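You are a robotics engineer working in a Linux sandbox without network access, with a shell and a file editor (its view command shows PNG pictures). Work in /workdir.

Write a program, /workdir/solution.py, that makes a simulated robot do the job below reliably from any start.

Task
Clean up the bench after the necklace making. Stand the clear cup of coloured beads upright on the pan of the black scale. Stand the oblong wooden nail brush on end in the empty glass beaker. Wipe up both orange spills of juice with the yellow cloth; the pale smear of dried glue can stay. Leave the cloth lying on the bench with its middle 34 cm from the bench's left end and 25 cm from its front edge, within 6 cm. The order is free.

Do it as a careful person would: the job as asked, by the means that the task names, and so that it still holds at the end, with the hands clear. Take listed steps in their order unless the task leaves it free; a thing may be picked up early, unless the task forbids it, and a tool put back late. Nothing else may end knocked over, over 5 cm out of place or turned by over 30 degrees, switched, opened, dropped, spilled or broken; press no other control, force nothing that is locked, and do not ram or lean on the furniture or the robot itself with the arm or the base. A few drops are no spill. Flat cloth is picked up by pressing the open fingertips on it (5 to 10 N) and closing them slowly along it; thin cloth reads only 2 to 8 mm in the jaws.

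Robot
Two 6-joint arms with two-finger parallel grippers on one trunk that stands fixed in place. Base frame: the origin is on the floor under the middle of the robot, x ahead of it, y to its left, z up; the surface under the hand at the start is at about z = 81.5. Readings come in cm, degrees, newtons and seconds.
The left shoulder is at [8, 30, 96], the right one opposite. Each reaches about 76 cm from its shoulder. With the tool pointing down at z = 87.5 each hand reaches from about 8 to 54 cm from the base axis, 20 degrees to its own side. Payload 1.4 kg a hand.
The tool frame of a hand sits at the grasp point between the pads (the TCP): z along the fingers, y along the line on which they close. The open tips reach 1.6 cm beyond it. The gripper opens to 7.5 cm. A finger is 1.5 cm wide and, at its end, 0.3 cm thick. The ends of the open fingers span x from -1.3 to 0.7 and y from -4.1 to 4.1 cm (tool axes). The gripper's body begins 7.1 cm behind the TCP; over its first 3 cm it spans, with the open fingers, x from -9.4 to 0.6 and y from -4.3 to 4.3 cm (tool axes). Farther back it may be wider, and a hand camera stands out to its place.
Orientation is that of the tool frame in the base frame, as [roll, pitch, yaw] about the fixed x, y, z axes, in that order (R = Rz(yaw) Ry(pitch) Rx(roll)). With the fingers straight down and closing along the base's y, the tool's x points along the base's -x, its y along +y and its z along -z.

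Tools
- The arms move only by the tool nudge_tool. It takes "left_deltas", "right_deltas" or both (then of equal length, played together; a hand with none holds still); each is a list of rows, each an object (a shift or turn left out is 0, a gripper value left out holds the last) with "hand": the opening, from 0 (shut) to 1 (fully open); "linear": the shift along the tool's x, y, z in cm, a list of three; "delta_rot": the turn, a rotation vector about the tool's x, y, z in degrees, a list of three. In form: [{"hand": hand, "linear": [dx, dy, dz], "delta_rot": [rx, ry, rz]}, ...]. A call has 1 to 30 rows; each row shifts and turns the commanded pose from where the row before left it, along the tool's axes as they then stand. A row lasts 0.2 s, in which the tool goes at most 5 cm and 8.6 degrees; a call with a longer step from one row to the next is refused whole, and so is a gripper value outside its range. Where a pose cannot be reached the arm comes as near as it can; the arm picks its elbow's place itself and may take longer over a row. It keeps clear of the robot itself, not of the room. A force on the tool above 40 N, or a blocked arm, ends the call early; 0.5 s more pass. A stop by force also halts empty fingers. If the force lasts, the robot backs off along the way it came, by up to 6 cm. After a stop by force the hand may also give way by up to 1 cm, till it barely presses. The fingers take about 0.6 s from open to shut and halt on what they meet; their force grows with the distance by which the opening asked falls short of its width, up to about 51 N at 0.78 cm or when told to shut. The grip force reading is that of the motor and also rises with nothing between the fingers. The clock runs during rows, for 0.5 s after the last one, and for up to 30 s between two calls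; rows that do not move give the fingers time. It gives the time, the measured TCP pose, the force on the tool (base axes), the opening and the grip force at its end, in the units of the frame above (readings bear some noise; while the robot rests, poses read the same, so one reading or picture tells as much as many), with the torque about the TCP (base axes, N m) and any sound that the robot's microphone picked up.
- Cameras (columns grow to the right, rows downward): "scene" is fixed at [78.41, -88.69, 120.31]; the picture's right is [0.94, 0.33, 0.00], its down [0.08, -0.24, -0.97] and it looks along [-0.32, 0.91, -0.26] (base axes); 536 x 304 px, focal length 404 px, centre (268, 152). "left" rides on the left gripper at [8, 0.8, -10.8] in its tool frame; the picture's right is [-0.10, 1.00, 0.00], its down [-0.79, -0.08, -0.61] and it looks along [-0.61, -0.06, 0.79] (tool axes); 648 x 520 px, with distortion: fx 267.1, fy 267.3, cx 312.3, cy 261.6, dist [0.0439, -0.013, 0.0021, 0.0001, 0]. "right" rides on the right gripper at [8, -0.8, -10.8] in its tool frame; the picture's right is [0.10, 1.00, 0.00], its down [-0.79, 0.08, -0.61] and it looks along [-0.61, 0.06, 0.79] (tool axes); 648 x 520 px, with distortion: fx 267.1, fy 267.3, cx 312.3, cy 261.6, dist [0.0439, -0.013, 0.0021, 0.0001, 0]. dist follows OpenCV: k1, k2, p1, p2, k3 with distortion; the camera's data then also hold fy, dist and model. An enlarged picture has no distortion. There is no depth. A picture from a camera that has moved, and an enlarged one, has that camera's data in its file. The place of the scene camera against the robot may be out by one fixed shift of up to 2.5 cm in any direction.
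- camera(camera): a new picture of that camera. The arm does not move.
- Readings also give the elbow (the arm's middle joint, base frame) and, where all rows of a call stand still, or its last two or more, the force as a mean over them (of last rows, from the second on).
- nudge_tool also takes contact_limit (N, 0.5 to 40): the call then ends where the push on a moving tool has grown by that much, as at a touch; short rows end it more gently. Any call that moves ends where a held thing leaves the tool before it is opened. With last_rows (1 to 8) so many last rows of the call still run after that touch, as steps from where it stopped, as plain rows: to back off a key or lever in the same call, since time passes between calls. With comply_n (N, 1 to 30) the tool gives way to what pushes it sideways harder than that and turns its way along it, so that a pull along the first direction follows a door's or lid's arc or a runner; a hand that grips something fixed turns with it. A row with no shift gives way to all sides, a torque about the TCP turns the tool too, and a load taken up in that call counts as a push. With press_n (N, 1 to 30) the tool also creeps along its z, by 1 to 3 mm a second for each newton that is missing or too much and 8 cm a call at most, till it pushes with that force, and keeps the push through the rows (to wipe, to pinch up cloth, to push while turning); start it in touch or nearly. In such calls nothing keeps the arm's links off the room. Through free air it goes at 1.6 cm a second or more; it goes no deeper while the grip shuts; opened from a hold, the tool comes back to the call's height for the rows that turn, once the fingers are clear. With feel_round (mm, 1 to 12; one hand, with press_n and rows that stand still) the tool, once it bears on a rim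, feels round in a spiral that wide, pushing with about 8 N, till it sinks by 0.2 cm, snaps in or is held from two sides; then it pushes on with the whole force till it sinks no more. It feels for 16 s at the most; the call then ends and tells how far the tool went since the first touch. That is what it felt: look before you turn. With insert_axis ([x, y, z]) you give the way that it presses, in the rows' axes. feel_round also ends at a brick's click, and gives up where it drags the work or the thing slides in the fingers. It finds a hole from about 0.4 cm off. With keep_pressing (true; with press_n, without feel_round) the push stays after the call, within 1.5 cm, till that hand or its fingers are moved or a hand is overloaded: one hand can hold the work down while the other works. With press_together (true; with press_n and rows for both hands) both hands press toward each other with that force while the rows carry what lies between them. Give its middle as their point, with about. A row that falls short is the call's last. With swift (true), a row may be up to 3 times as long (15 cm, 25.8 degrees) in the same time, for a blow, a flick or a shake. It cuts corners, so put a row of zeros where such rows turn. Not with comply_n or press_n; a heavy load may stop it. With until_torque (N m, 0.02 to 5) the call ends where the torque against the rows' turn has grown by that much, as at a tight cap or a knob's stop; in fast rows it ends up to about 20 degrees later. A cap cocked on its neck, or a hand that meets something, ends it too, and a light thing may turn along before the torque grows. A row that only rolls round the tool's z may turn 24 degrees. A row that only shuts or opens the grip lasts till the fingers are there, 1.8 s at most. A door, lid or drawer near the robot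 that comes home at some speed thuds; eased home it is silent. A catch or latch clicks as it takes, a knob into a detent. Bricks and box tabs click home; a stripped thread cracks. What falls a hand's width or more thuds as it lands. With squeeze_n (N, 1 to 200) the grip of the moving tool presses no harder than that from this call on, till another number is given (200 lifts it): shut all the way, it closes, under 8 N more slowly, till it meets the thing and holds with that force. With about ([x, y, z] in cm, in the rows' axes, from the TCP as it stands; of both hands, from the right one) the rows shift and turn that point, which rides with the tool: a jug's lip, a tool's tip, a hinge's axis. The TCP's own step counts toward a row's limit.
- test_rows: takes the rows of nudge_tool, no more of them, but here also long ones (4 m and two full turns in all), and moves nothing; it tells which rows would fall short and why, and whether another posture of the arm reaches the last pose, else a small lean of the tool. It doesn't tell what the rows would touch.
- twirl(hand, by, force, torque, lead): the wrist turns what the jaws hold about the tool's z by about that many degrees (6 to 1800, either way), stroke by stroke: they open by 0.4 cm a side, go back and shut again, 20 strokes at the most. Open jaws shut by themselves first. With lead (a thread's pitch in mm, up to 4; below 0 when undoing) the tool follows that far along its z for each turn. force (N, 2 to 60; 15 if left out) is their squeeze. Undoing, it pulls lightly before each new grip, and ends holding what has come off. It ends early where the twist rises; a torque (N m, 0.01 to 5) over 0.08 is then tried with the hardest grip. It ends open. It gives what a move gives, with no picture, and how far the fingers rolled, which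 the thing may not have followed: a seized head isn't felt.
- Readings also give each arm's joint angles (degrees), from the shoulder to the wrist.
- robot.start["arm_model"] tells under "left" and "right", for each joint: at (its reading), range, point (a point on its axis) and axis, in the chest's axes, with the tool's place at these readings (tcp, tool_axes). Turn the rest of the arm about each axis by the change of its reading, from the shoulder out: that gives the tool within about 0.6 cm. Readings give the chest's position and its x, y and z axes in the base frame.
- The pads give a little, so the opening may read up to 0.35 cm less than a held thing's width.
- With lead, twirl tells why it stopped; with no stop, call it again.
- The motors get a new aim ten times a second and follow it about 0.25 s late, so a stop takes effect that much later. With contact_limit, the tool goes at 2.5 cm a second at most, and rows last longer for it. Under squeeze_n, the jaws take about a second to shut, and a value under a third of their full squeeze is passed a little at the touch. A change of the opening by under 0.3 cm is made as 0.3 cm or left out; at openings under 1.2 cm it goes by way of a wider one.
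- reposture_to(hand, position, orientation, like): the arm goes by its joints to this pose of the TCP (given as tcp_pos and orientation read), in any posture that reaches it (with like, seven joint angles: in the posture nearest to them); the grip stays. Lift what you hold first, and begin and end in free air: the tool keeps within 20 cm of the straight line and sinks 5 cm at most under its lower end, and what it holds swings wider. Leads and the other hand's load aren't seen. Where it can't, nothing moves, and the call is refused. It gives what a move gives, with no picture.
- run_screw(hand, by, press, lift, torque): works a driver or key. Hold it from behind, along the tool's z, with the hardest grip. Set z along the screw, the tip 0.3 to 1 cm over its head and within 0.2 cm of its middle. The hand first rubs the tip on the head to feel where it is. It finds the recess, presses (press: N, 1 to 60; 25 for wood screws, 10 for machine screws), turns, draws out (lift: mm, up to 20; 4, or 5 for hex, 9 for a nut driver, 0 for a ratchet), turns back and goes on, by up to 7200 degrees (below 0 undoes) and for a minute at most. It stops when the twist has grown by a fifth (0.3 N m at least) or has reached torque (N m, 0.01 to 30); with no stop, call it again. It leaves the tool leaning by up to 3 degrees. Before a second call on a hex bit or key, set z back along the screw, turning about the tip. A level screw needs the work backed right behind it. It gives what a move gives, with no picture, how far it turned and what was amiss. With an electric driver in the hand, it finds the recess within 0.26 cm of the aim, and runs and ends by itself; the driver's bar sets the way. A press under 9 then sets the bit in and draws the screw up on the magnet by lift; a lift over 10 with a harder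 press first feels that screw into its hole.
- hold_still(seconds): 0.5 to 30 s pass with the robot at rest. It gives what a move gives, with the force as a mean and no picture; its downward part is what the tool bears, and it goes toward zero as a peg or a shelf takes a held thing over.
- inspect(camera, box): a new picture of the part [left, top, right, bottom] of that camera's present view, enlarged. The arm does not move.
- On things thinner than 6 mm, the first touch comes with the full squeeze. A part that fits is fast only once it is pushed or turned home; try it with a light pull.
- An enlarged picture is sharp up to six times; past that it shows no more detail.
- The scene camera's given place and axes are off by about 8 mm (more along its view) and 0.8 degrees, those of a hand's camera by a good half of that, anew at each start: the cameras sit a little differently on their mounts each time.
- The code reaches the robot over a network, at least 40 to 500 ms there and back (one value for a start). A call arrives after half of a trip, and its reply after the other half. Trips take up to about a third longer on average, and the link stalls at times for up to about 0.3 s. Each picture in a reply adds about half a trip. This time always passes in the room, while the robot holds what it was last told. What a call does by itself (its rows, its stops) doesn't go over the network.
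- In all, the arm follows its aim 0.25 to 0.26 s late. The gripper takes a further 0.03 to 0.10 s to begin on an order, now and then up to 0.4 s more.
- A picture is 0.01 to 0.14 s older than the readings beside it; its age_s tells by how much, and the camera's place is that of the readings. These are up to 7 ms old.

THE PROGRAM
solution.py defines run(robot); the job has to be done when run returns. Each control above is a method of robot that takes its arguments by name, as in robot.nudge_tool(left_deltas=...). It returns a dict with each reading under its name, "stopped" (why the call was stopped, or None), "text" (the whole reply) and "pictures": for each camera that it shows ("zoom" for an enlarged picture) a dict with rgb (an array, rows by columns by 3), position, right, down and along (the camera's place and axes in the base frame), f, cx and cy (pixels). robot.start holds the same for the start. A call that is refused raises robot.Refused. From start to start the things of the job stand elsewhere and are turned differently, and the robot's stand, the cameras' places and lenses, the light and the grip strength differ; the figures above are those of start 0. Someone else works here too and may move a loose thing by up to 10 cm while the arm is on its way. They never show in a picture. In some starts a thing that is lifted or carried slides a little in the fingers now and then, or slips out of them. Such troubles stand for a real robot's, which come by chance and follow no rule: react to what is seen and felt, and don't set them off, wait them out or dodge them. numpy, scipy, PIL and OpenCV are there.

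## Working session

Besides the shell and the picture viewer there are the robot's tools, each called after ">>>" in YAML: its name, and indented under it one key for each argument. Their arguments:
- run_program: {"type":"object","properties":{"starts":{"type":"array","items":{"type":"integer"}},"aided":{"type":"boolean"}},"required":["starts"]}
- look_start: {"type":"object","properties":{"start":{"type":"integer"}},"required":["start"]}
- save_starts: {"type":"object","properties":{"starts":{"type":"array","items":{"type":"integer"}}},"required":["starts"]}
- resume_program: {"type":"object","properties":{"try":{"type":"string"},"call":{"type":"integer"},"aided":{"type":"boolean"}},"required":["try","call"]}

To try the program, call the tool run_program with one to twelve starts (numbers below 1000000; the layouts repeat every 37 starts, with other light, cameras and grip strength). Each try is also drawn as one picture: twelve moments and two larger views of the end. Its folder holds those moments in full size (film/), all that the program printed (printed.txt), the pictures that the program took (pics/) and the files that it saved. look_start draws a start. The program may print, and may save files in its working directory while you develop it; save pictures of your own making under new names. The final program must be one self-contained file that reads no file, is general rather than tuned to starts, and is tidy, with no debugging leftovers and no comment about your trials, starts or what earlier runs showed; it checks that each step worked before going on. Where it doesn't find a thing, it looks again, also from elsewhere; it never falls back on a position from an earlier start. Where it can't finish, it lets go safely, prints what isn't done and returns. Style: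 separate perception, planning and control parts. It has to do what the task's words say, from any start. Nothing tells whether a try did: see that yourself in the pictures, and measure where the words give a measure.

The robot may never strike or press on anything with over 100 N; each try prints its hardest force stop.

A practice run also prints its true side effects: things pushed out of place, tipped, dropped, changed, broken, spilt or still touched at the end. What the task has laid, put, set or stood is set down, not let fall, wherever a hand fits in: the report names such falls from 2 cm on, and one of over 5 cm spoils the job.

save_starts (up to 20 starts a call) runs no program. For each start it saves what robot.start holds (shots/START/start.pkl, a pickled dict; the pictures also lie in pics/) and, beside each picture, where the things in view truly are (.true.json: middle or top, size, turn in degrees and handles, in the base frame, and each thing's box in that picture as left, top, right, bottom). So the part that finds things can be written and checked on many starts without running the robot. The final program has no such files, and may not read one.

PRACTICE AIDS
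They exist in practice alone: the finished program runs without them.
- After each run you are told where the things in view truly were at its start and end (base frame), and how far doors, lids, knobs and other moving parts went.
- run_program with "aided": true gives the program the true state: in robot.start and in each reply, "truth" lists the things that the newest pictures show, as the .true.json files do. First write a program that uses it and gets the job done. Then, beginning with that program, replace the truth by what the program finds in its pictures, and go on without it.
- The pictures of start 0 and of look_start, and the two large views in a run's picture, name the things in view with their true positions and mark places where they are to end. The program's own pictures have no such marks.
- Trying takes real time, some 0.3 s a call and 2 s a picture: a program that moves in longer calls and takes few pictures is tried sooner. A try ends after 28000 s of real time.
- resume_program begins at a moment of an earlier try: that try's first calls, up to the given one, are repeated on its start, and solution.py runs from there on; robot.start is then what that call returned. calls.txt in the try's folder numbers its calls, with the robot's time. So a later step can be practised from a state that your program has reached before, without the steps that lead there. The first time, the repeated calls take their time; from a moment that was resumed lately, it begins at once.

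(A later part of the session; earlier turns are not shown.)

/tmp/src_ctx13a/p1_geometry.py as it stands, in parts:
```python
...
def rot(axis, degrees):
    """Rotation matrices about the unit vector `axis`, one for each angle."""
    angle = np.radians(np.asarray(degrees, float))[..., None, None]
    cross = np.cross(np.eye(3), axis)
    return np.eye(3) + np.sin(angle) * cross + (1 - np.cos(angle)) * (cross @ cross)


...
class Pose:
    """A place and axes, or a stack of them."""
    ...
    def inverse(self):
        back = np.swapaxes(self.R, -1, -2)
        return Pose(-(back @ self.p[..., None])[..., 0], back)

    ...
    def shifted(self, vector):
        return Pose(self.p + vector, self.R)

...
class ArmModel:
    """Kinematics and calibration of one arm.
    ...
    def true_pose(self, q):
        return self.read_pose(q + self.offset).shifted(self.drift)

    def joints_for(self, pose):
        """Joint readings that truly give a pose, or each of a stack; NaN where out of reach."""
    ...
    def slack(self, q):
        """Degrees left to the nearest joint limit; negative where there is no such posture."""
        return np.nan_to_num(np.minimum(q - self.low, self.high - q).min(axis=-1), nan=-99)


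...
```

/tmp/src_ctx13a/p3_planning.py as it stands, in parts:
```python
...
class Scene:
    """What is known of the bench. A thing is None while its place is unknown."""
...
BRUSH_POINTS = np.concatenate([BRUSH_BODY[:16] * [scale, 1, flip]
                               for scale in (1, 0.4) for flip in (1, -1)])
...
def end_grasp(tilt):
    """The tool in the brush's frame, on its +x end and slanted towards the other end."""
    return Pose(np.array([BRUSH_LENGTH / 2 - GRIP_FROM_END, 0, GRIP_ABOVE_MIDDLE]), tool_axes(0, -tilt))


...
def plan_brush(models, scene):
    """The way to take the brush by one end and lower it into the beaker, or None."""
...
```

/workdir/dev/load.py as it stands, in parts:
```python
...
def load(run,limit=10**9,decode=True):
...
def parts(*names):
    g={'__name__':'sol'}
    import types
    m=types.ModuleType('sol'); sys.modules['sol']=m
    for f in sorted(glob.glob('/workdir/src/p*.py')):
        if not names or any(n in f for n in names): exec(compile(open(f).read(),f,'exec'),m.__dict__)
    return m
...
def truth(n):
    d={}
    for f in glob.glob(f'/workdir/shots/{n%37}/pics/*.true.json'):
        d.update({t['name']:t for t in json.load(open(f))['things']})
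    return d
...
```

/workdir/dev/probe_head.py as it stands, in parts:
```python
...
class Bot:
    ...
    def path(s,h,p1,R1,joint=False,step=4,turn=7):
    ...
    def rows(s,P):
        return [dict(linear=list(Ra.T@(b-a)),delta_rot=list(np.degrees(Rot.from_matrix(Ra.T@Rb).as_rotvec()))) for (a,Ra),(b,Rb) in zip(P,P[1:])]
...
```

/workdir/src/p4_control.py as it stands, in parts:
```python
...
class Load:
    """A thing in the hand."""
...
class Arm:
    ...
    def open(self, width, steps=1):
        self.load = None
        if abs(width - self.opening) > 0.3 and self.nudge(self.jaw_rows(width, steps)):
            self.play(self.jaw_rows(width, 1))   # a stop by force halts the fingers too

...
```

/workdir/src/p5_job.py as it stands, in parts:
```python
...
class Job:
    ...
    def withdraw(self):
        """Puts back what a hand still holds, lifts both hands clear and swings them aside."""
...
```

```bash
cd /workdir && ls shots | tr '\n' ' ' && python3 - <<'EOF'
import sys; sys.path.insert(0,'dev')
from load import *
t=truth(4)
for k,v in t.items(): print(k,{a:b for a,b in v.items() if a not in('name','box')})
EOF
```

```text
0 1 10 11 12 13 14 15 16 17 18 19 2 20 200000 200001 200002 200003 200004 200005 200006 200007 200008 200009 200010 200011 20172 20460 21 22 23 24 25 26 27 28 29 3 30 30039 31 32 33 34 35 36 4 5 6 7 8 9 bead cup {'centre': [40.3, -17.8, 85.8], 'size': [7.6, 7.4, 8.5], 'yaw': 155.0, 'tilt': 0, 'foot_top_z': [81.5, 90.0]}
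kitchen scale pan {'top': [61.8, -23.0, 83.3], 'size': [14.6, 14.0], 'yaw': -90.0}
nail brush {'centre': [47.2, 31.1, 83.2], 'size': [9.5, 3.6, 3.4], 'yaw': -90.0, 'tilt': 0, 'foot_top_z': [81.5, 84.9]}
lab beaker {'centre': [23.3, -12.3, 86.2], 'size': [7.5, 7.1, 9.5], 'yaw': 15.0, 'tilt': 0, 'foot_top_z': [81.5, 91.0]}
cleaning cloth {'centre': [56.2, 5.8, 81.6], 'corners': [[67.7, -6.2, 81.6], [68.1, 17.7, 81.6], [43.9, 18.4, 81.6], [43.5, -5.5, 81.7]], 'top_z': 81.8, 'own_corners': [[43.9, 18.4, 81.6], [43.5, -5.5, 81.7], [67.7, -6.2, 81.6], [68.1, 17.7, 81.6]], 'lies_open': 1.0}
long workbench {'top': [56.0, -45.0, 81.5], 'size': [164.0, 68.0], 'yaw': -90.0}
index card {'centre': [32.0, 27.0, 81.6], 'size': [12.7, 7.6, 0.2], 'yaw': -90.0, 'tilt': 0, 'foot_top_z': [81.5, 81.7]}
kitchen scale tare button {'centre': [51.4, -28.5, 83.4], 'handles': [[51.4, -28.5, 83.6]], 'moves': 'slides', 'axis': [0.0, 0.0, -1.0], 'now': -0.0, 'shut_open': [0.0, 0.2]}
rubber stamp {'centre': [53.0, 30.0, 85.4], 'size': [6.2, 3.2, 7.8], 'yaw': -90.0, 'tilt': 0, 'foot_top_z': [81.5, 89.3], 'handles': [[53.0, 30.0, 87.6]]}
plywood offcut {'centre': [52.0, -34.0, 81.8], 'size': [6.0, 2.5, 0.6], 'yaw': -40.0, 'tilt': 0, 'foot_top_z': [81.5, 82.1]}
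kitchen scale {'centre': [60.0, -23.0, 82.4], 'size': [17.0, 22.0, 1.8], 'yaw': -90.0, 'tilt': 0, 'foot_top_z': [81.5, 83.3]}
ink pad {'centre': [70.0, 26.0, 82.3], 'size': [11.0, 14.4, 1.6], 'yaw': -90.0, 'tilt': 0, 'foot_top_z': [81.5, 83.1]}
battery charger {'centre': [66.0, -45.0, 82.9], 'size': [8.5, 12.5, 2.8], 'yaw': -90.0, 'tilt': 0, 'foot_top_z': [81.5, 84.3]}
charger switch {'centre': [69.5, -47.7, 84.6], 'handles': [[69.5, -47.7, 85.0]], 'moves': 'turns', 'axis': [0.0, 1.0, 0.0], 'pivot': [69.6, -47.7, 84.3], 'now': -12.0, 'shut_open': [-12.0, 12.0]}
battery tester {'centre': [57.0, -60.0, 82.9], 'size': [6.2, 12.5, 2.8], 'yaw': -98.0, 'tilt': 0, 'foot_top_z': [81.5, 84.3]}
test key {'centre': [59.2, -60.3, 84.4], 'handles': [[59.2, -60.3, 84.6]], 'moves': 'slides', 'axis': [0.0, 0.0, -1.0], 'now': -0.0, 'shut_open': [0.0, 0.2]}
```

```bash
cd /workdir && cat > dev/hov.py <<'EOF'
import sys; sys.path.insert(0,'/workdir/dev')
from load import *
S=parts('p1','p2','p3'); rng=np.random.default_rng(0); rows=[]
for n in range(37):
    t=truth(n); st=pickle.load(open(f'/workdir/shots/{n}/start.pkl','rb')); M=[S.ArmModel(s,st) for s in S.SIDES]
    if 'nail brush' not in t or 'lab beaker' not in t: print(n,'not in view'); continue
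    for k in range(3):
        sc=S.Scene(); b=t['nail brush']; d=rng.uniform(-6,6,2)*(k>0)
        sc.brush=S.Pose(np.array(b['centre'])+[*d,0],S.rot(S.Z,b['yaw']+rng.uniform(-20,20)*(k>0))); sc.beaker=np.array([*t['lab beaker']['centre'][:2],91.0])
        p=S.plan_brush(M,sc)
        if p is None: continue
        m=[m for m in M if m.side==p.side][0]
        rows.append((n,k,*[float(m.slack(m.joints_for(p.pick.shifted(h*S.Z)))) for h in (0,4,6,7.5)]))
r=np.array(rows); print(len(r)); print(r[np.argsort(r[:,-1])[:12]])
EOF
time python3 dev/hov.py
```

```text
62
[[27.    0.    5.61  5.61  5.61  5.61]
 [17.    1.    6.55  6.55  6.55  6.55]
 [19.    2.    6.79  6.79  6.79  6.79]
 [18.    1.    8.61  8.61  8.61  8.61]
 [19.    1.    9.17  9.17  9.17  9.17]
 [22.    2.    9.47  9.47  9.47  9.47]
 [27.    2.   10.04 10.04 10.04 10.04]
 [19.    0.   12.1  12.1  12.1  12.1 ]
 [24.    2.   12.58 12.58 12.58 12.58]
 [ 4.    0.   26.97 19.85 16.05 13.08]
 [33.    2.   13.42 13.42 13.42 13.42]
 [16.    1.   27.56 20.45 16.64 13.66]]
real	0m47.070s
user	0m45.332s
sys	0m0.981s
```

>>> run_program:
  starts: [200004,15]

```text
start 200004: the program ran to its end; ended at 445 s after 207 calls; force stops 0; side effects: none; picture: runs/058_start200004/film.png
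truly, at the start (base frame, cm): bead cup middle [39.6, -24.5, 85.8], turned 173.0 degrees; kitchen scale pan top [61.8, -33.0, 83.3], turned -90.0 degrees; nail brush middle [45.9, 25.4, 83.2], turned -62.0 degrees; lab beaker middle [24.2, -19.8, 86.2], turned -147.0 degrees; cleaning cloth middle [56.2, -4.2, 81.6], its own corners [[43.9, 8.4, 81.6], [43.5, -15.5, 81.7], [67.7, -16.2, 81.6], [68.1, 7.7, 81.6]], 100% lying open; long workbench top [56.0, -55.0, 81.5], turned -90.0 degrees; index card middle [32.0, 17.0, 81.6], turned -90.0 degrees; rubber stamp middle [53.0, 20.0, 85.4], turned -90.0 degrees; plywood offcut middle [52.0, -44.0, 81.8], turned -40.0 degrees; kitchen scale middle [60.0, -33.0, 82.4], turned -90.0 degrees; ink pad middle [70.0, 16.0, 82.3], turned -90.0 degrees; left spring contact middle [61.1, -53.2, 84.1], slid to -0.0 (shut 0.0, open 0.4); right spring contact middle [61.1, -56.8, 84.1], slid to -0.0 (shut 0.0, open 0.4); plywood offcut middle [73.0, -22.0, 81.8], turned -110.0 degrees; battery charger middle [66.0, -55.0, 82.9], turned -90.0 degrees
truly, at the end (base frame, cm): bead cup middle [59.9, -32.5, 87.6], turned 130.0 degrees; kitchen scale pan top [61.8, -33.0, 83.3], turned -90.0 degrees; nail brush middle [24.2, -19.6, 86.6], turned 110.0 degrees; lab beaker middle [24.3, -19.7, 86.2], turned -146.0 degrees; cleaning cloth middle [43.3, -4.1, 82.7], its own corners [[37.0, -4.0, 85.1], [36.9, -5.7, 84.4], [42.7, -10.4, 81.6], [46.1, -1.2, 84.7]], 18% lying open; long workbench top [56.0, -55.0, 81.5], turned -90.0 degrees; plywood offcut middle [52.0, -44.0, 81.8], turned -40.0 degrees; index card middle [32.0, 17.0, 81.6], turned -90.0 degrees
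truly, parts that move: left spring contact slides from 0 (shut) to 4 (open) mm: -0 at the start, -0 to -0 on the way, -0 at the end; right spring contact slides from 0 (shut) to 4 (open) mm: -0 at the start, -0 to -0 on the way, -0 at the end; kitchen scale tare button slides from 0 (shut) to 2 (open) mm: -0 at the start, -0 to -0 on the way, -0 at the end; charger switch turns from -12 (shut) to 12 (open) degrees: -12 at the start, -12 to -12 on the way, -12 at the end; tester spring contact slides from 0 (shut) to 4 (open) mm: -0 at the start, -0 to -0 on the way, -0 at the end; test key slides from 0 (shut) to 2 (open) mm: -0 at the start, -0 to -0 on the way, -0 at the end

start 15: the program ran to its end; ended at 399 s after 196 calls; force stops 0; side effects: none; picture: runs/058_start15/film.png
truly, at the start (base frame, cm): bead cup middle [42.8, -35.1, 85.8], turned -179.0 degrees; kitchen scale pan top [61.8, -33.0, 83.3], turned -90.0 degrees; nail brush middle [43.1, 23.2, 83.2], turned 144.0 degrees; lab beaker middle [23.6, -18.3, 86.2], turned 64.0 degrees; cleaning cloth middle [56.2, -4.2, 81.6], its own corners [[43.9, 8.4, 81.6], [43.5, -15.5, 81.7], [67.7, -16.2, 81.6], [68.1, 7.7, 81.6]], 100% lying open; long workbench top [56.0, -55.0, 81.5], turned -90.0 degrees; index card middle [32.0, 17.0, 81.6], turned -90.0 degrees; rubber stamp middle [53.0, 20.0, 85.4], turned -90.0 degrees; plywood offcut middle [52.0, -44.0, 81.8], turned -40.0 degrees; kitchen scale tare button middle [51.4, -38.5, 83.4], slid to -0.0 (shut 0.0, open 0.2); ink pad middle [70.0, 16.0, 82.3], turned -90.0 degrees; left spring contact middle [61.1, -53.2, 84.1], slid to -0.0 (shut 0.0, open 0.4); battery tray middle [56.0, -84.0, 82.4], turned -90.0 degrees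; rechargeable battery middle [56.0, -84.2, 82.6], turned 0.0 degrees; battery charger middle [66.0, -55.0, 82.9], turned -90.0 degrees; kitchen scale middle [60.0, -33.0, 82.4], turned -90.0 degrees
truly, at the end (base frame, cm): bead cup middle [61.0, -32.7, 87.6], turned 163.0 degrees; kitchen scale pan top [61.8, -33.0, 83.3], turned -90.0 degrees; nail brush middle [23.6, -17.7, 86.6], turned 93.0 degrees; lab beaker middle [23.6, -18.2, 86.2], turned 64.0 degrees; cleaning cloth middle [44.0, -5.2, 82.5], its own corners [[42.4, -1.0, 82.6], [39.5, 0.0, 82.1], [36.7, -9.9, 81.6], [48.5, 1.1, 81.6]], 26% lying open; long workbench top [56.0, -55.0, 81.5], turned -90.0 degrees; plywood offcut middle [52.0, -44.0, 81.8], turned -40.0 degrees; kitchen scale tare button middle [51.4, -38.5, 83.4], slid to -0.0 (shut 0.0, open 0.2); index card middle [32.0, 17.0, 81.6], turned -90.0 degrees; left spring contact middle [61.1, -53.2, 84.1], slid to -0.0 (shut 0.0, open 0.4)
truly, parts that move: kitchen scale tare button slides from 0 (shut) to 2 (open) mm: -0 at the start, -0 to -0 on the way, -0 at the end; left spring contact slides from 0 (shut) to 4 (open) mm: -0 at the start, -0 to -0 on the way, -0 at the end; right spring contact slides from 0 (shut) to 4 (open) mm: -0 at the start, -0 to -0 on the way, -0 at the end; charger switch turns from -12 (shut) to 12 (open) degrees: -12 at the start, -12 to -12 on the way, -12 at the end; tester spring contact slides from 0 (shut) to 4 (open) mm: -0 at the start, -0 to -0 on the way, -0 at the end; test key slides from 0 (shut) to 2 (open) mm: -0 at the start, -0 to -0 on the way, -0 at the end
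Planning anew: the brush has moved.
```

```bash
cd /workdir && for r in 058_start200004 058_start15; do echo == $r; cat runs/$r/printed.txt; done; sed -n 56,90p runs/058_start200004/calls.txt | cut -c1-100 | paste -sd' ' | fold -w 200; diff <(head -60 runs/054_start200004/calls.txt) <(head -60 runs/058_start200004/calls.txt) | head -10
```

```text
== 058_start200004
== 058_start15
Planning anew: the brush has moved.
56 101.0 s nudge_tool 57 102.4 s nudge_tool 58 102.6 s camera 59 106.6 s nudge_tool 60 106.8 s camera 61 110.3 s nudge_tool 62 111.8 s nudge_tool 63 113.9 s nudge_tool 64 114.1 s camera 65 121.6 s nud
ge_tool 66 123.7 s nudge_tool 67 123.9 s camera 68 126.8 s nudge_tool 69 128.1 s nudge_tool 70 128.3 s camera 71 130.8 s nudge_tool 72 132.5 s nudge_tool 73 134.6 s nudge_tool 74 136.8 s nudge_tool 75
 138.2 s nudge_tool 76 141.8 s nudge_tool 77 142.0 s camera 78 147.9 s nudge_tool 79 149.4 s nudge_tool 80 154.0 s nudge_tool 81 154.2 s camera 82 156.7 s nudge_tool 83 156.9 s camera 84 160.3 s nudge
_tool 85 162.0 s nudge_tool 86 164.1 s nudge_tool 87 164.3 s camera 88 166.6 s nudge_tool 89 168.9 s nudge_tool 90 174.8 s nudge_tool
6c6
< 6 12.6 s nudge_tool
---
> 6 12.5 s nudge_tool
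8,60c8,60
< 8 15.0 s nudge_tool
< 9 15.3 s camera
< 10 17.4 s nudge_tool
< 11 17.6 s camera
< 12 19.7 s nudge_tool
```

View /workdir/runs/058_start200004/film.png

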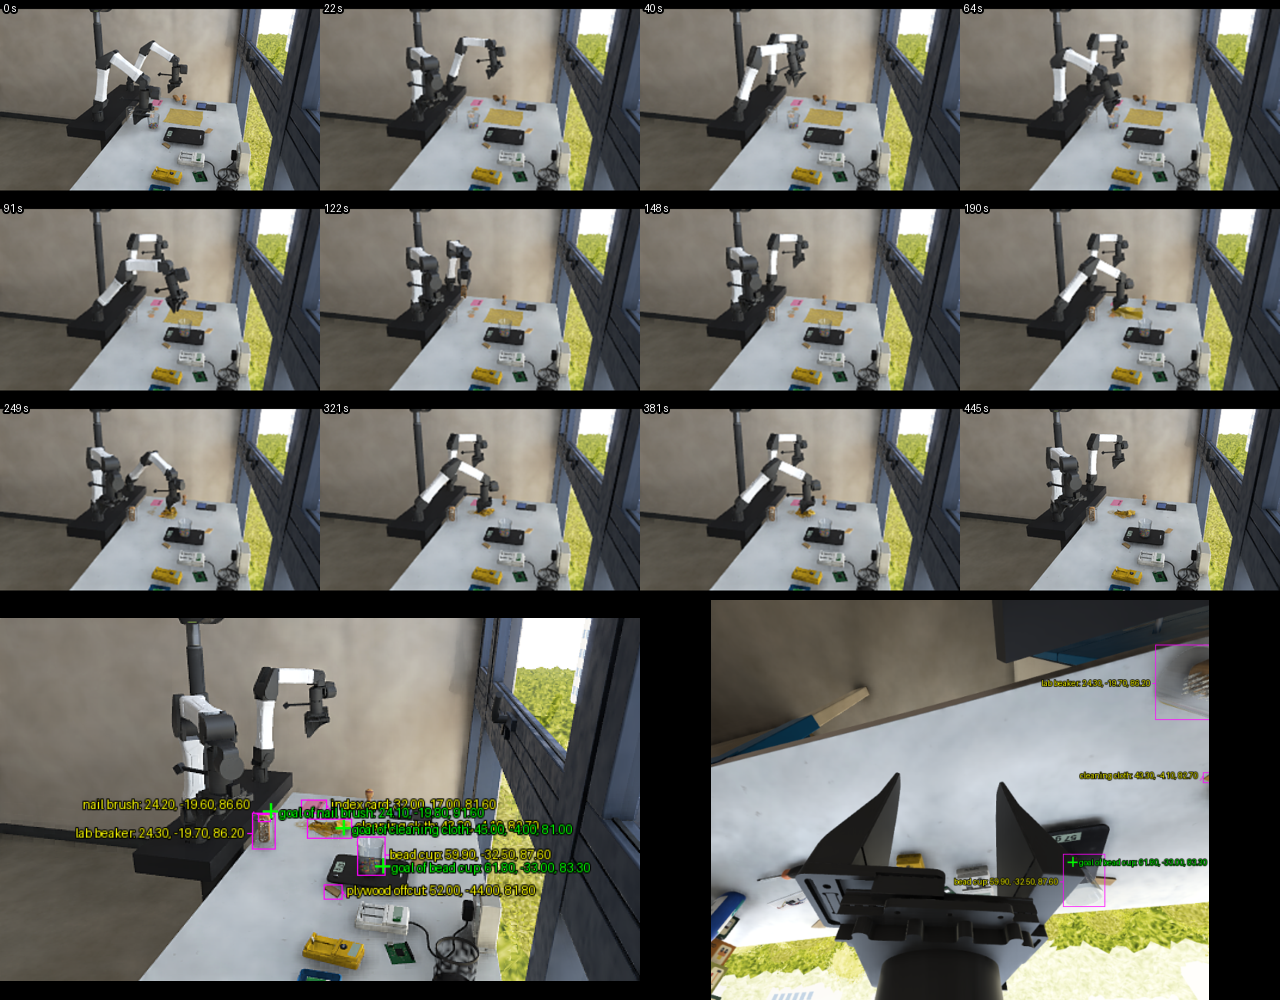

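```bash
cd /workdir && cat dev/build.sh && cat > solution.py <<'EOF'
def run(robot):
    s = robot.start
    print({k: s[k] for k in s if k.startswith("left_")})
    print([k for k in s])
EOF
```

```text
#!/bin/bash
cd /workdir; cat src/p*.py > solution.py
for f in "$@"; do [ "$f" = dev ] && cat dev/rec.py >> solution.py || cat "$f" >> solution.py; done
python -m py_compile solution.py && wc -l solution.py
```

>>> resume_program:
  try: "054_start200004"
  call: 66

```text
start 200004: the program ran to its end; ended at 122 s after 0 calls; force stops 0; side effects: brush is still touched; picture: runs/059_start200004/film.png
truly, at the start (base frame, cm): bead cup middle [39.6, -24.5, 85.8], turned 173.0 degrees; kitchen scale pan top [61.8, -33.0, 83.3], turned -90.0 degrees; nail brush middle [45.9, 25.4, 83.2], turned -62.0 degrees; lab beaker middle [24.2, -19.8, 86.2], turned -147.0 degrees; cleaning cloth middle [56.2, -4.2, 81.6], its own corners [[43.9, 8.4, 81.6], [43.5, -15.5, 81.7], [67.7, -16.2, 81.6], [68.1, 7.7, 81.6]], 100% lying open; long workbench top [56.0, -55.0, 81.5], turned -90.0 degrees; index card middle [32.0, 17.0, 81.6], turned -90.0 degrees; rubber stamp middle [53.0, 20.0, 85.4], turned -90.0 degrees; plywood offcut middle [52.0, -44.0, 81.8], turned -40.0 degrees; kitchen scale middle [60.0, -33.0, 82.4], turned -90.0 degrees; ink pad middle [70.0, 16.0, 82.3], turned -90.0 degrees; left spring contact middle [61.1, -53.2, 84.1], slid to -0.0 (shut 0.0, open 0.4); right spring contact middle [61.1, -56.8, 84.1], slid to -0.0 (shut 0.0, open 0.4); plywood offcut middle [73.0, -22.0, 81.8], turned -110.0 degrees; battery charger middle [66.0, -55.0, 82.9], turned -90.0 degrees
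truly, at the end (base frame, cm): bead cup middle [59.9, -32.7, 87.6], turned 133.0 degrees; kitchen scale pan top [61.8, -33.0, 83.3], turned -90.0 degrees; nail brush middle [45.9, 25.4, 83.2], turned -61.0 degrees; lab beaker middle [24.2, -19.8, 86.2], turned -147.0 degrees; cleaning cloth middle [56.2, -4.2, 81.6], its own corners [[43.9, 8.4, 81.6], [43.5, -15.5, 81.7], [67.7, -16.2, 81.6], [68.1, 7.7, 81.6]], 100% lying open; long workbench top [56.0, -55.0, 81.5], turned -90.0 degrees; rubber stamp middle [53.0, 20.0, 85.4], turned -90.0 degrees; index card middle [32.0, 17.0, 81.6], turned -90.0 degrees; ink pad middle [70.0, 16.0, 82.3], turned -90.0 degrees; plywood offcut middle [52.0, -44.0, 81.8], turned -40.0 degrees; kitchen scale tare button middle [51.4, -38.5, 83.4], slid to -0.0 (shut 0.0, open 0.2); tools drawer middle [36.2, -2.0, 55.4], slid to 0.0 (shut 0.0, open 35.0)
truly, parts that move: left spring contact slides from 0 (shut) to 4 (open) mm: -0 at the start, -0 to -0 on the way, -0 at the end; right spring contact slides from 0 (shut) to 4 (open) mm: -0 at the start, -0 to -0 on the way, -0 at the end; charger switch turns from -12 (shut) to 12 (open) degrees: -12 at the start, -12 to -12 on the way, -12 at the end; kitchen scale tare button slides from 0 (shut) to 2 (open) mm: -0 at the start, -0 to -0 on the way, -0 at the end; tools drawer slides from 0 (shut) to 350 (open) mm: 0 at the start, 0 to 0 on the way, 0 at the end
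{'left_tcp_pos': [44.51, 28.22, 83.55], 'left_orientation': [177.9, -29.8, -59.4], 'left_wrist_force': [-0.3, -0.9, 1.5], 'left_mean force': [-0.48, 0.09, 1.87], 'left_torque': [0.01, 0.0, 0.02], 'left_gripper_width': 3.49, 'left_grasp_force': 55.6, 'left_joint angles': [-15.2, 27.1, 0.0, 117.1, 29.3, 60.7, 106.5], 'left_elbow': [19.5, 33.7, 119.51]}
['stopped', 'text', 'time', 'left_tcp_pos', 'left_orientation', 'left_wrist_force', 'left_mean force', 'left_torque', 'left_gripper_width', 'left_grasp_force', 'left_joint angles', 'left_elbow', 'right_tcp_pos', 'right_orientation', 'right_wrist_force', 'right_mean force', 'right_torque', 'right_gripper_width', 'right_grasp_force', 'right_joint angles', 'right_elbow', "left joints allow a turn about the tool's z of", 'chest position', 'chest axes', 'pictures', 'arm_model']
```

```bash
cd /workdir && dev/build.sh && grep -n "class ArmModel" -A75 src/p1_geometry.py
```

```text
2198 solution.py
118:class ArmModel:
119-    """Kinematics and calibration of one arm.
120-
121-    Joints are base swing, shoulder, elbow, wrist pitch, wrist yaw and roll, as the motors read
122-    them. The true joints differ by offsets, which leave the TCP in place at the starting posture.
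123-    """
124-
125-    SHOULDER, UPPER_ARM, FOREARM, ELBOW_BEND, WRIST = 2.0, 26.4, 25.22, 13.76, 7.39
126-    WRIST_TO_TCP = np.array([4.4, 0.0, 16.65])
127-    LEAST_ELBOW = 26.0
128-
129-    def __init__(self, side, start):
130-        model = start["arm_model"][side]
131-        self.side, self.sign = side, 1.0 if side == "left" else -1.0
132-        self.base = at_height(model["point"][0], model["point"][1][2]) + start["chest position"]
133-        self.low, self.high = np.delete(np.array(model["range"]), 2, axis=0).T
134-        self.low[2] = self.LEAST_ELBOW
135-        self.first_joints = np.delete(start[side + "_joint angles"], 2)
136-        self.offset, self.drift = np.zeros(6), np.zeros(3)
137-        self.camera_shift = np.zeros(3)   # true camera place minus the given one, in tool axes
138-        self.grey = np.full(3, 170.0)     # how this hand's camera shows the bare bench
139-
140-    def set_offset(self, offset):
141-        self.offset = offset
142-        at_wrist = offset * [0, 0, 0, 1, 0.7, 1]
143-        self.drift = (self.read_pose(self.first_joints).p
144-                      - self.read_pose(self.first_joints + at_wrist).p)
145-
146-    def chain(self, q):
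147-        """Elbow, wrist pitch joint, wrist centre, TCP and tool axes of the ideal arm."""
148-        q = np.asarray(q, float)
149-        plane = rot(Z, -self.sign * q[..., 0])
150-        pitch = q[..., 1] + q[..., 2] + q[..., 3]
151-
152-        def link(length, angle):
153-            return length * (plane @ rot(Y, angle))[..., 2]
154-
155-        elbow = self.base + link(self.SHOULDER, 90) + link(self.UPPER_ARM, q[..., 1])
156-        joint = elbow + link(self.FOREARM, q[..., 1] + q[..., 2] - self.ELBOW_BEND)
157-        wrist = joint + link(self.WRIST, pitch)
158-        axes = (plane @ rot(Y, pitch) @ rot(X, -self.sign * (q[..., 4] - 90))
159-                @ rot(Z, -self.sign * q[..., 5]))
160-        return elbow, joint, wrist, wrist + axes @ self.WRIST_TO_TCP, axes
161-
162-    def read_pose(self, q):
163-        """The tool's pose as the robot reads it and takes it in commands."""
164-        return Pose(*self.chain(q)[3:])
165-
166-    def true_pose(self, q):
167-        return self.read_pose(q + self.offset).shifted(self.drift)
168-
169-    def joints_for(self, pose):
170-        """Joint readings that truly give a pose, or each of a stack; NaN where out of reach."""
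171-        wrist = pose.p - self.drift - pose.R @ self.WRIST_TO_TCP - self.base
172-        swing = bearing(wrist)
173-        axes = rot(Z, -swing) @ pose.R
174-        pitch = np.degrees(np.arctan2(axes[..., 0, 2], axes[..., 2, 2])) % 360
175-        side = np.degrees(np.arcsin(np.clip(-axes[..., 1, 2], -1, 1)))
176-        roll = bearing((rot(X, -side) @ rot(Y, -pitch) @ axes)[..., 0])
177-        out = (np.hypot(wrist[..., 0], wrist[..., 1]) - self.SHOULDER
178-               - self.WRIST * np.sin(np.radians(pitch)))
179-        up = wrist[..., 2] - self.WRIST * np.cos(np.radians(pitch))
180-        cosine = ((out ** 2 + up ** 2 - self.UPPER_ARM ** 2 - self.FOREARM ** 2)
181-                  / (2 * self.UPPER_ARM * self.FOREARM))
182-        bend = np.arccos(np.where(np.abs(cosine) < 1, cosine, np.nan))
183-        shoulder = np.degrees(np.arctan2(out, up) - np.arctan2(
184-            self.FOREARM * np.sin(bend), self.UPPER_ARM + self.FOREARM * np.cos(bend)))
185-        elbow = np.degrees(bend) + self.ELBOW_BEND
186-        return np.stack([-self.sign * swing, shoulder, elbow, pitch - shoulder - elbow,
187-                         90 - self.sign * side, -self.sign * roll], axis=-1) - self.offset
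188-
189-    def slack(self, q):
190-        """Degrees left to the nearest joint limit; negative where there is no such posture."""
191-        return np.nan_to_num(np.minimum(q - self.low, self.high - q).min(axis=-1), nan=-99)
192-
193-
```

```bash
cd /workdir && cat > dev/t_putback.py <<'EOF'


def run(robot):
    job = Job(robot)
    arm = job.arms["left"]
    home = arm.model.true_pose(np.array([-15.2, 27.1, 117.1, 29.3, 60.7, 106.5]))
    arm.load = Load("brush", BRUSH_POINTS, end_grasp(25).inverse(), home, 3.49, 5.49)
    link = arm.link
    inner = link.call

    def call(name, **k):
        r = inner(name, **k)
        if "time" in r:
            print(name, len(k.get("left_deltas", ())), r["left_tcp_pos"], r["left_wrist_force"], r["left_gripper_width"], r["stopped"])
        return r
    link.call = call
    job.scene.beaker = np.array([24.2, -19.8, 91.0])
    job.withdraw()
EOF
dev/build.sh dev/t_putback.py
```

```text
2216 solution.py
```

>>> resume_program:
  try: "054_start200004"
  call: 71

```text
start 200004: the program ran to its end; ended at 165 s after 11 calls; force stops 0; side effects: none; picture: runs/060_start200004/film.png
truly, at the start (base frame, cm): bead cup middle [39.6, -24.5, 85.8], turned 173.0 degrees; kitchen scale pan top [61.8, -33.0, 83.3], turned -90.0 degrees; nail brush middle [45.9, 25.4, 83.2], turned -62.0 degrees; lab beaker middle [24.2, -19.8, 86.2], turned -147.0 degrees; cleaning cloth middle [56.2, -4.2, 81.6], its own corners [[43.9, 8.4, 81.6], [43.5, -15.5, 81.7], [67.7, -16.2, 81.6], [68.1, 7.7, 81.6]], 100% lying open; long workbench top [56.0, -55.0, 81.5], turned -90.0 degrees; index card middle [32.0, 17.0, 81.6], turned -90.0 degrees; rubber stamp middle [53.0, 20.0, 85.4], turned -90.0 degrees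; plywood offcut middle [52.0, -44.0, 81.8], turned -40.0 degrees; kitchen scale middle [60.0, -33.0, 82.4], turned -90.0 degrees; ink pad middle [70.0, 16.0, 82.3], turned -90.0 degrees; left spring contact middle [61.1, -53.2, 84.1], slid to -0.0 (shut 0.0, open 0.4); right spring contact middle [61.1, -56.8, 84.1], slid to -0.0 (shut 0.0, open 0.4); plywood offcut middle [73.0, -22.0, 81.8], turned -110.0 degrees; battery charger middle [66.0, -55.0, 82.9], turned -90.0 degrees
truly, at the end (base frame, cm): bead cup middle [59.9, -32.7, 87.6], turned 133.0 degrees; kitchen scale pan top [61.8, -33.0, 83.3], turned -90.0 degrees; nail brush middle [46.6, 24.9, 83.2], turned -61.0 degrees; lab beaker middle [24.2, -19.8, 86.2], turned -147.0 degrees; cleaning cloth middle [56.2, -4.2, 81.6], its own corners [[43.9, 8.4, 81.6], [43.5, -15.5, 81.7], [67.7, -16.2, 81.6], [68.1, 7.7, 81.6]], 100% lying open; long workbench top [56.0, -55.0, 81.5], turned -90.0 degrees; plywood offcut middle [52.0, -44.0, 81.8], turned -40.0 degrees; kitchen scale tare button middle [51.4, -38.5, 83.4], slid to -0.0 (shut 0.0, open 0.2); index card middle [32.0, 17.0, 81.6], turned -90.0 degrees
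truly, parts that move: left spring contact slides from 0 (shut) to 4 (open) mm: -0 at the start, -0 to -0 on the way, -0 at the end; right spring contact slides from 0 (shut) to 4 (open) mm: -0 at the start, -0 to -0 on the way, -0 at the end; kitchen scale tare button slides from 0 (shut) to 2 (open) mm: -0 at the start, -0 to -0 on the way, -0 at the end; tools drawer slides from 0 (shut) to 350 (open) mm: 0 at the start, 0 to 0 on the way, 0 at the end
nudge_tool 30 [45.3, 27.24, 89.12] [6.8, 1.0, -1.7] 3.46 None
nudge_tool 1 [45.15, 27.76, 89.06] [3.4, 1.2, -1.5] 3.46 None
nudge_tool 3 [44.51, 28.07, 89.58] [1.0, -2.2, -1.2] 3.46 None
nudge_tool 19 [45.36, 27.62, 85.93] [-1.0, 1.8, 8.0] 3.46 None
nudge_tool 6 [44.7, 28.1, 84.08] [-1.0, 0.1, 0.9] 5.54 None
nudge_tool 12 [44.52, 28.08, 92.17] [-3.2, -1.8, -2.7] 5.54 None
nudge_tool 8 [44.63, 27.99, 101.14] [-1.3, 0.3, -2.9] 5.54 None
nudge_tool 17 [21.3, 51.18, 102.74] [0.8, 0.6, -1.1] 5.54 None
nudge_tool 3 [21.28, 51.21, 102.74] [0.4, 0.6, -1.0] 7.49 None
nudge_tool 0 [21.28, 51.21, 102.74] [2.1, 0.4, 0.0] 7.49 None
nudge_tool 0 [21.28, 51.21, 102.75] [1.3, 1.0, -0.5] 7.49 None
```

```bash
cd /workdir && dev/build.sh
```

```text
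2198 solution.py
```

```bash
cd /workdir && dev/build.sh && cp solution.py /tmp/solution_061.py && tail -8 solution.py && grep -c "rec.pkl\|truth" solution.py
```

```text
2198 solution.py
        self.look_at_card()


def run(robot):
    job = Job(robot)
    job.work()
    for name in job.unfinished():
        print(f"Not done: {name}.")
0
```

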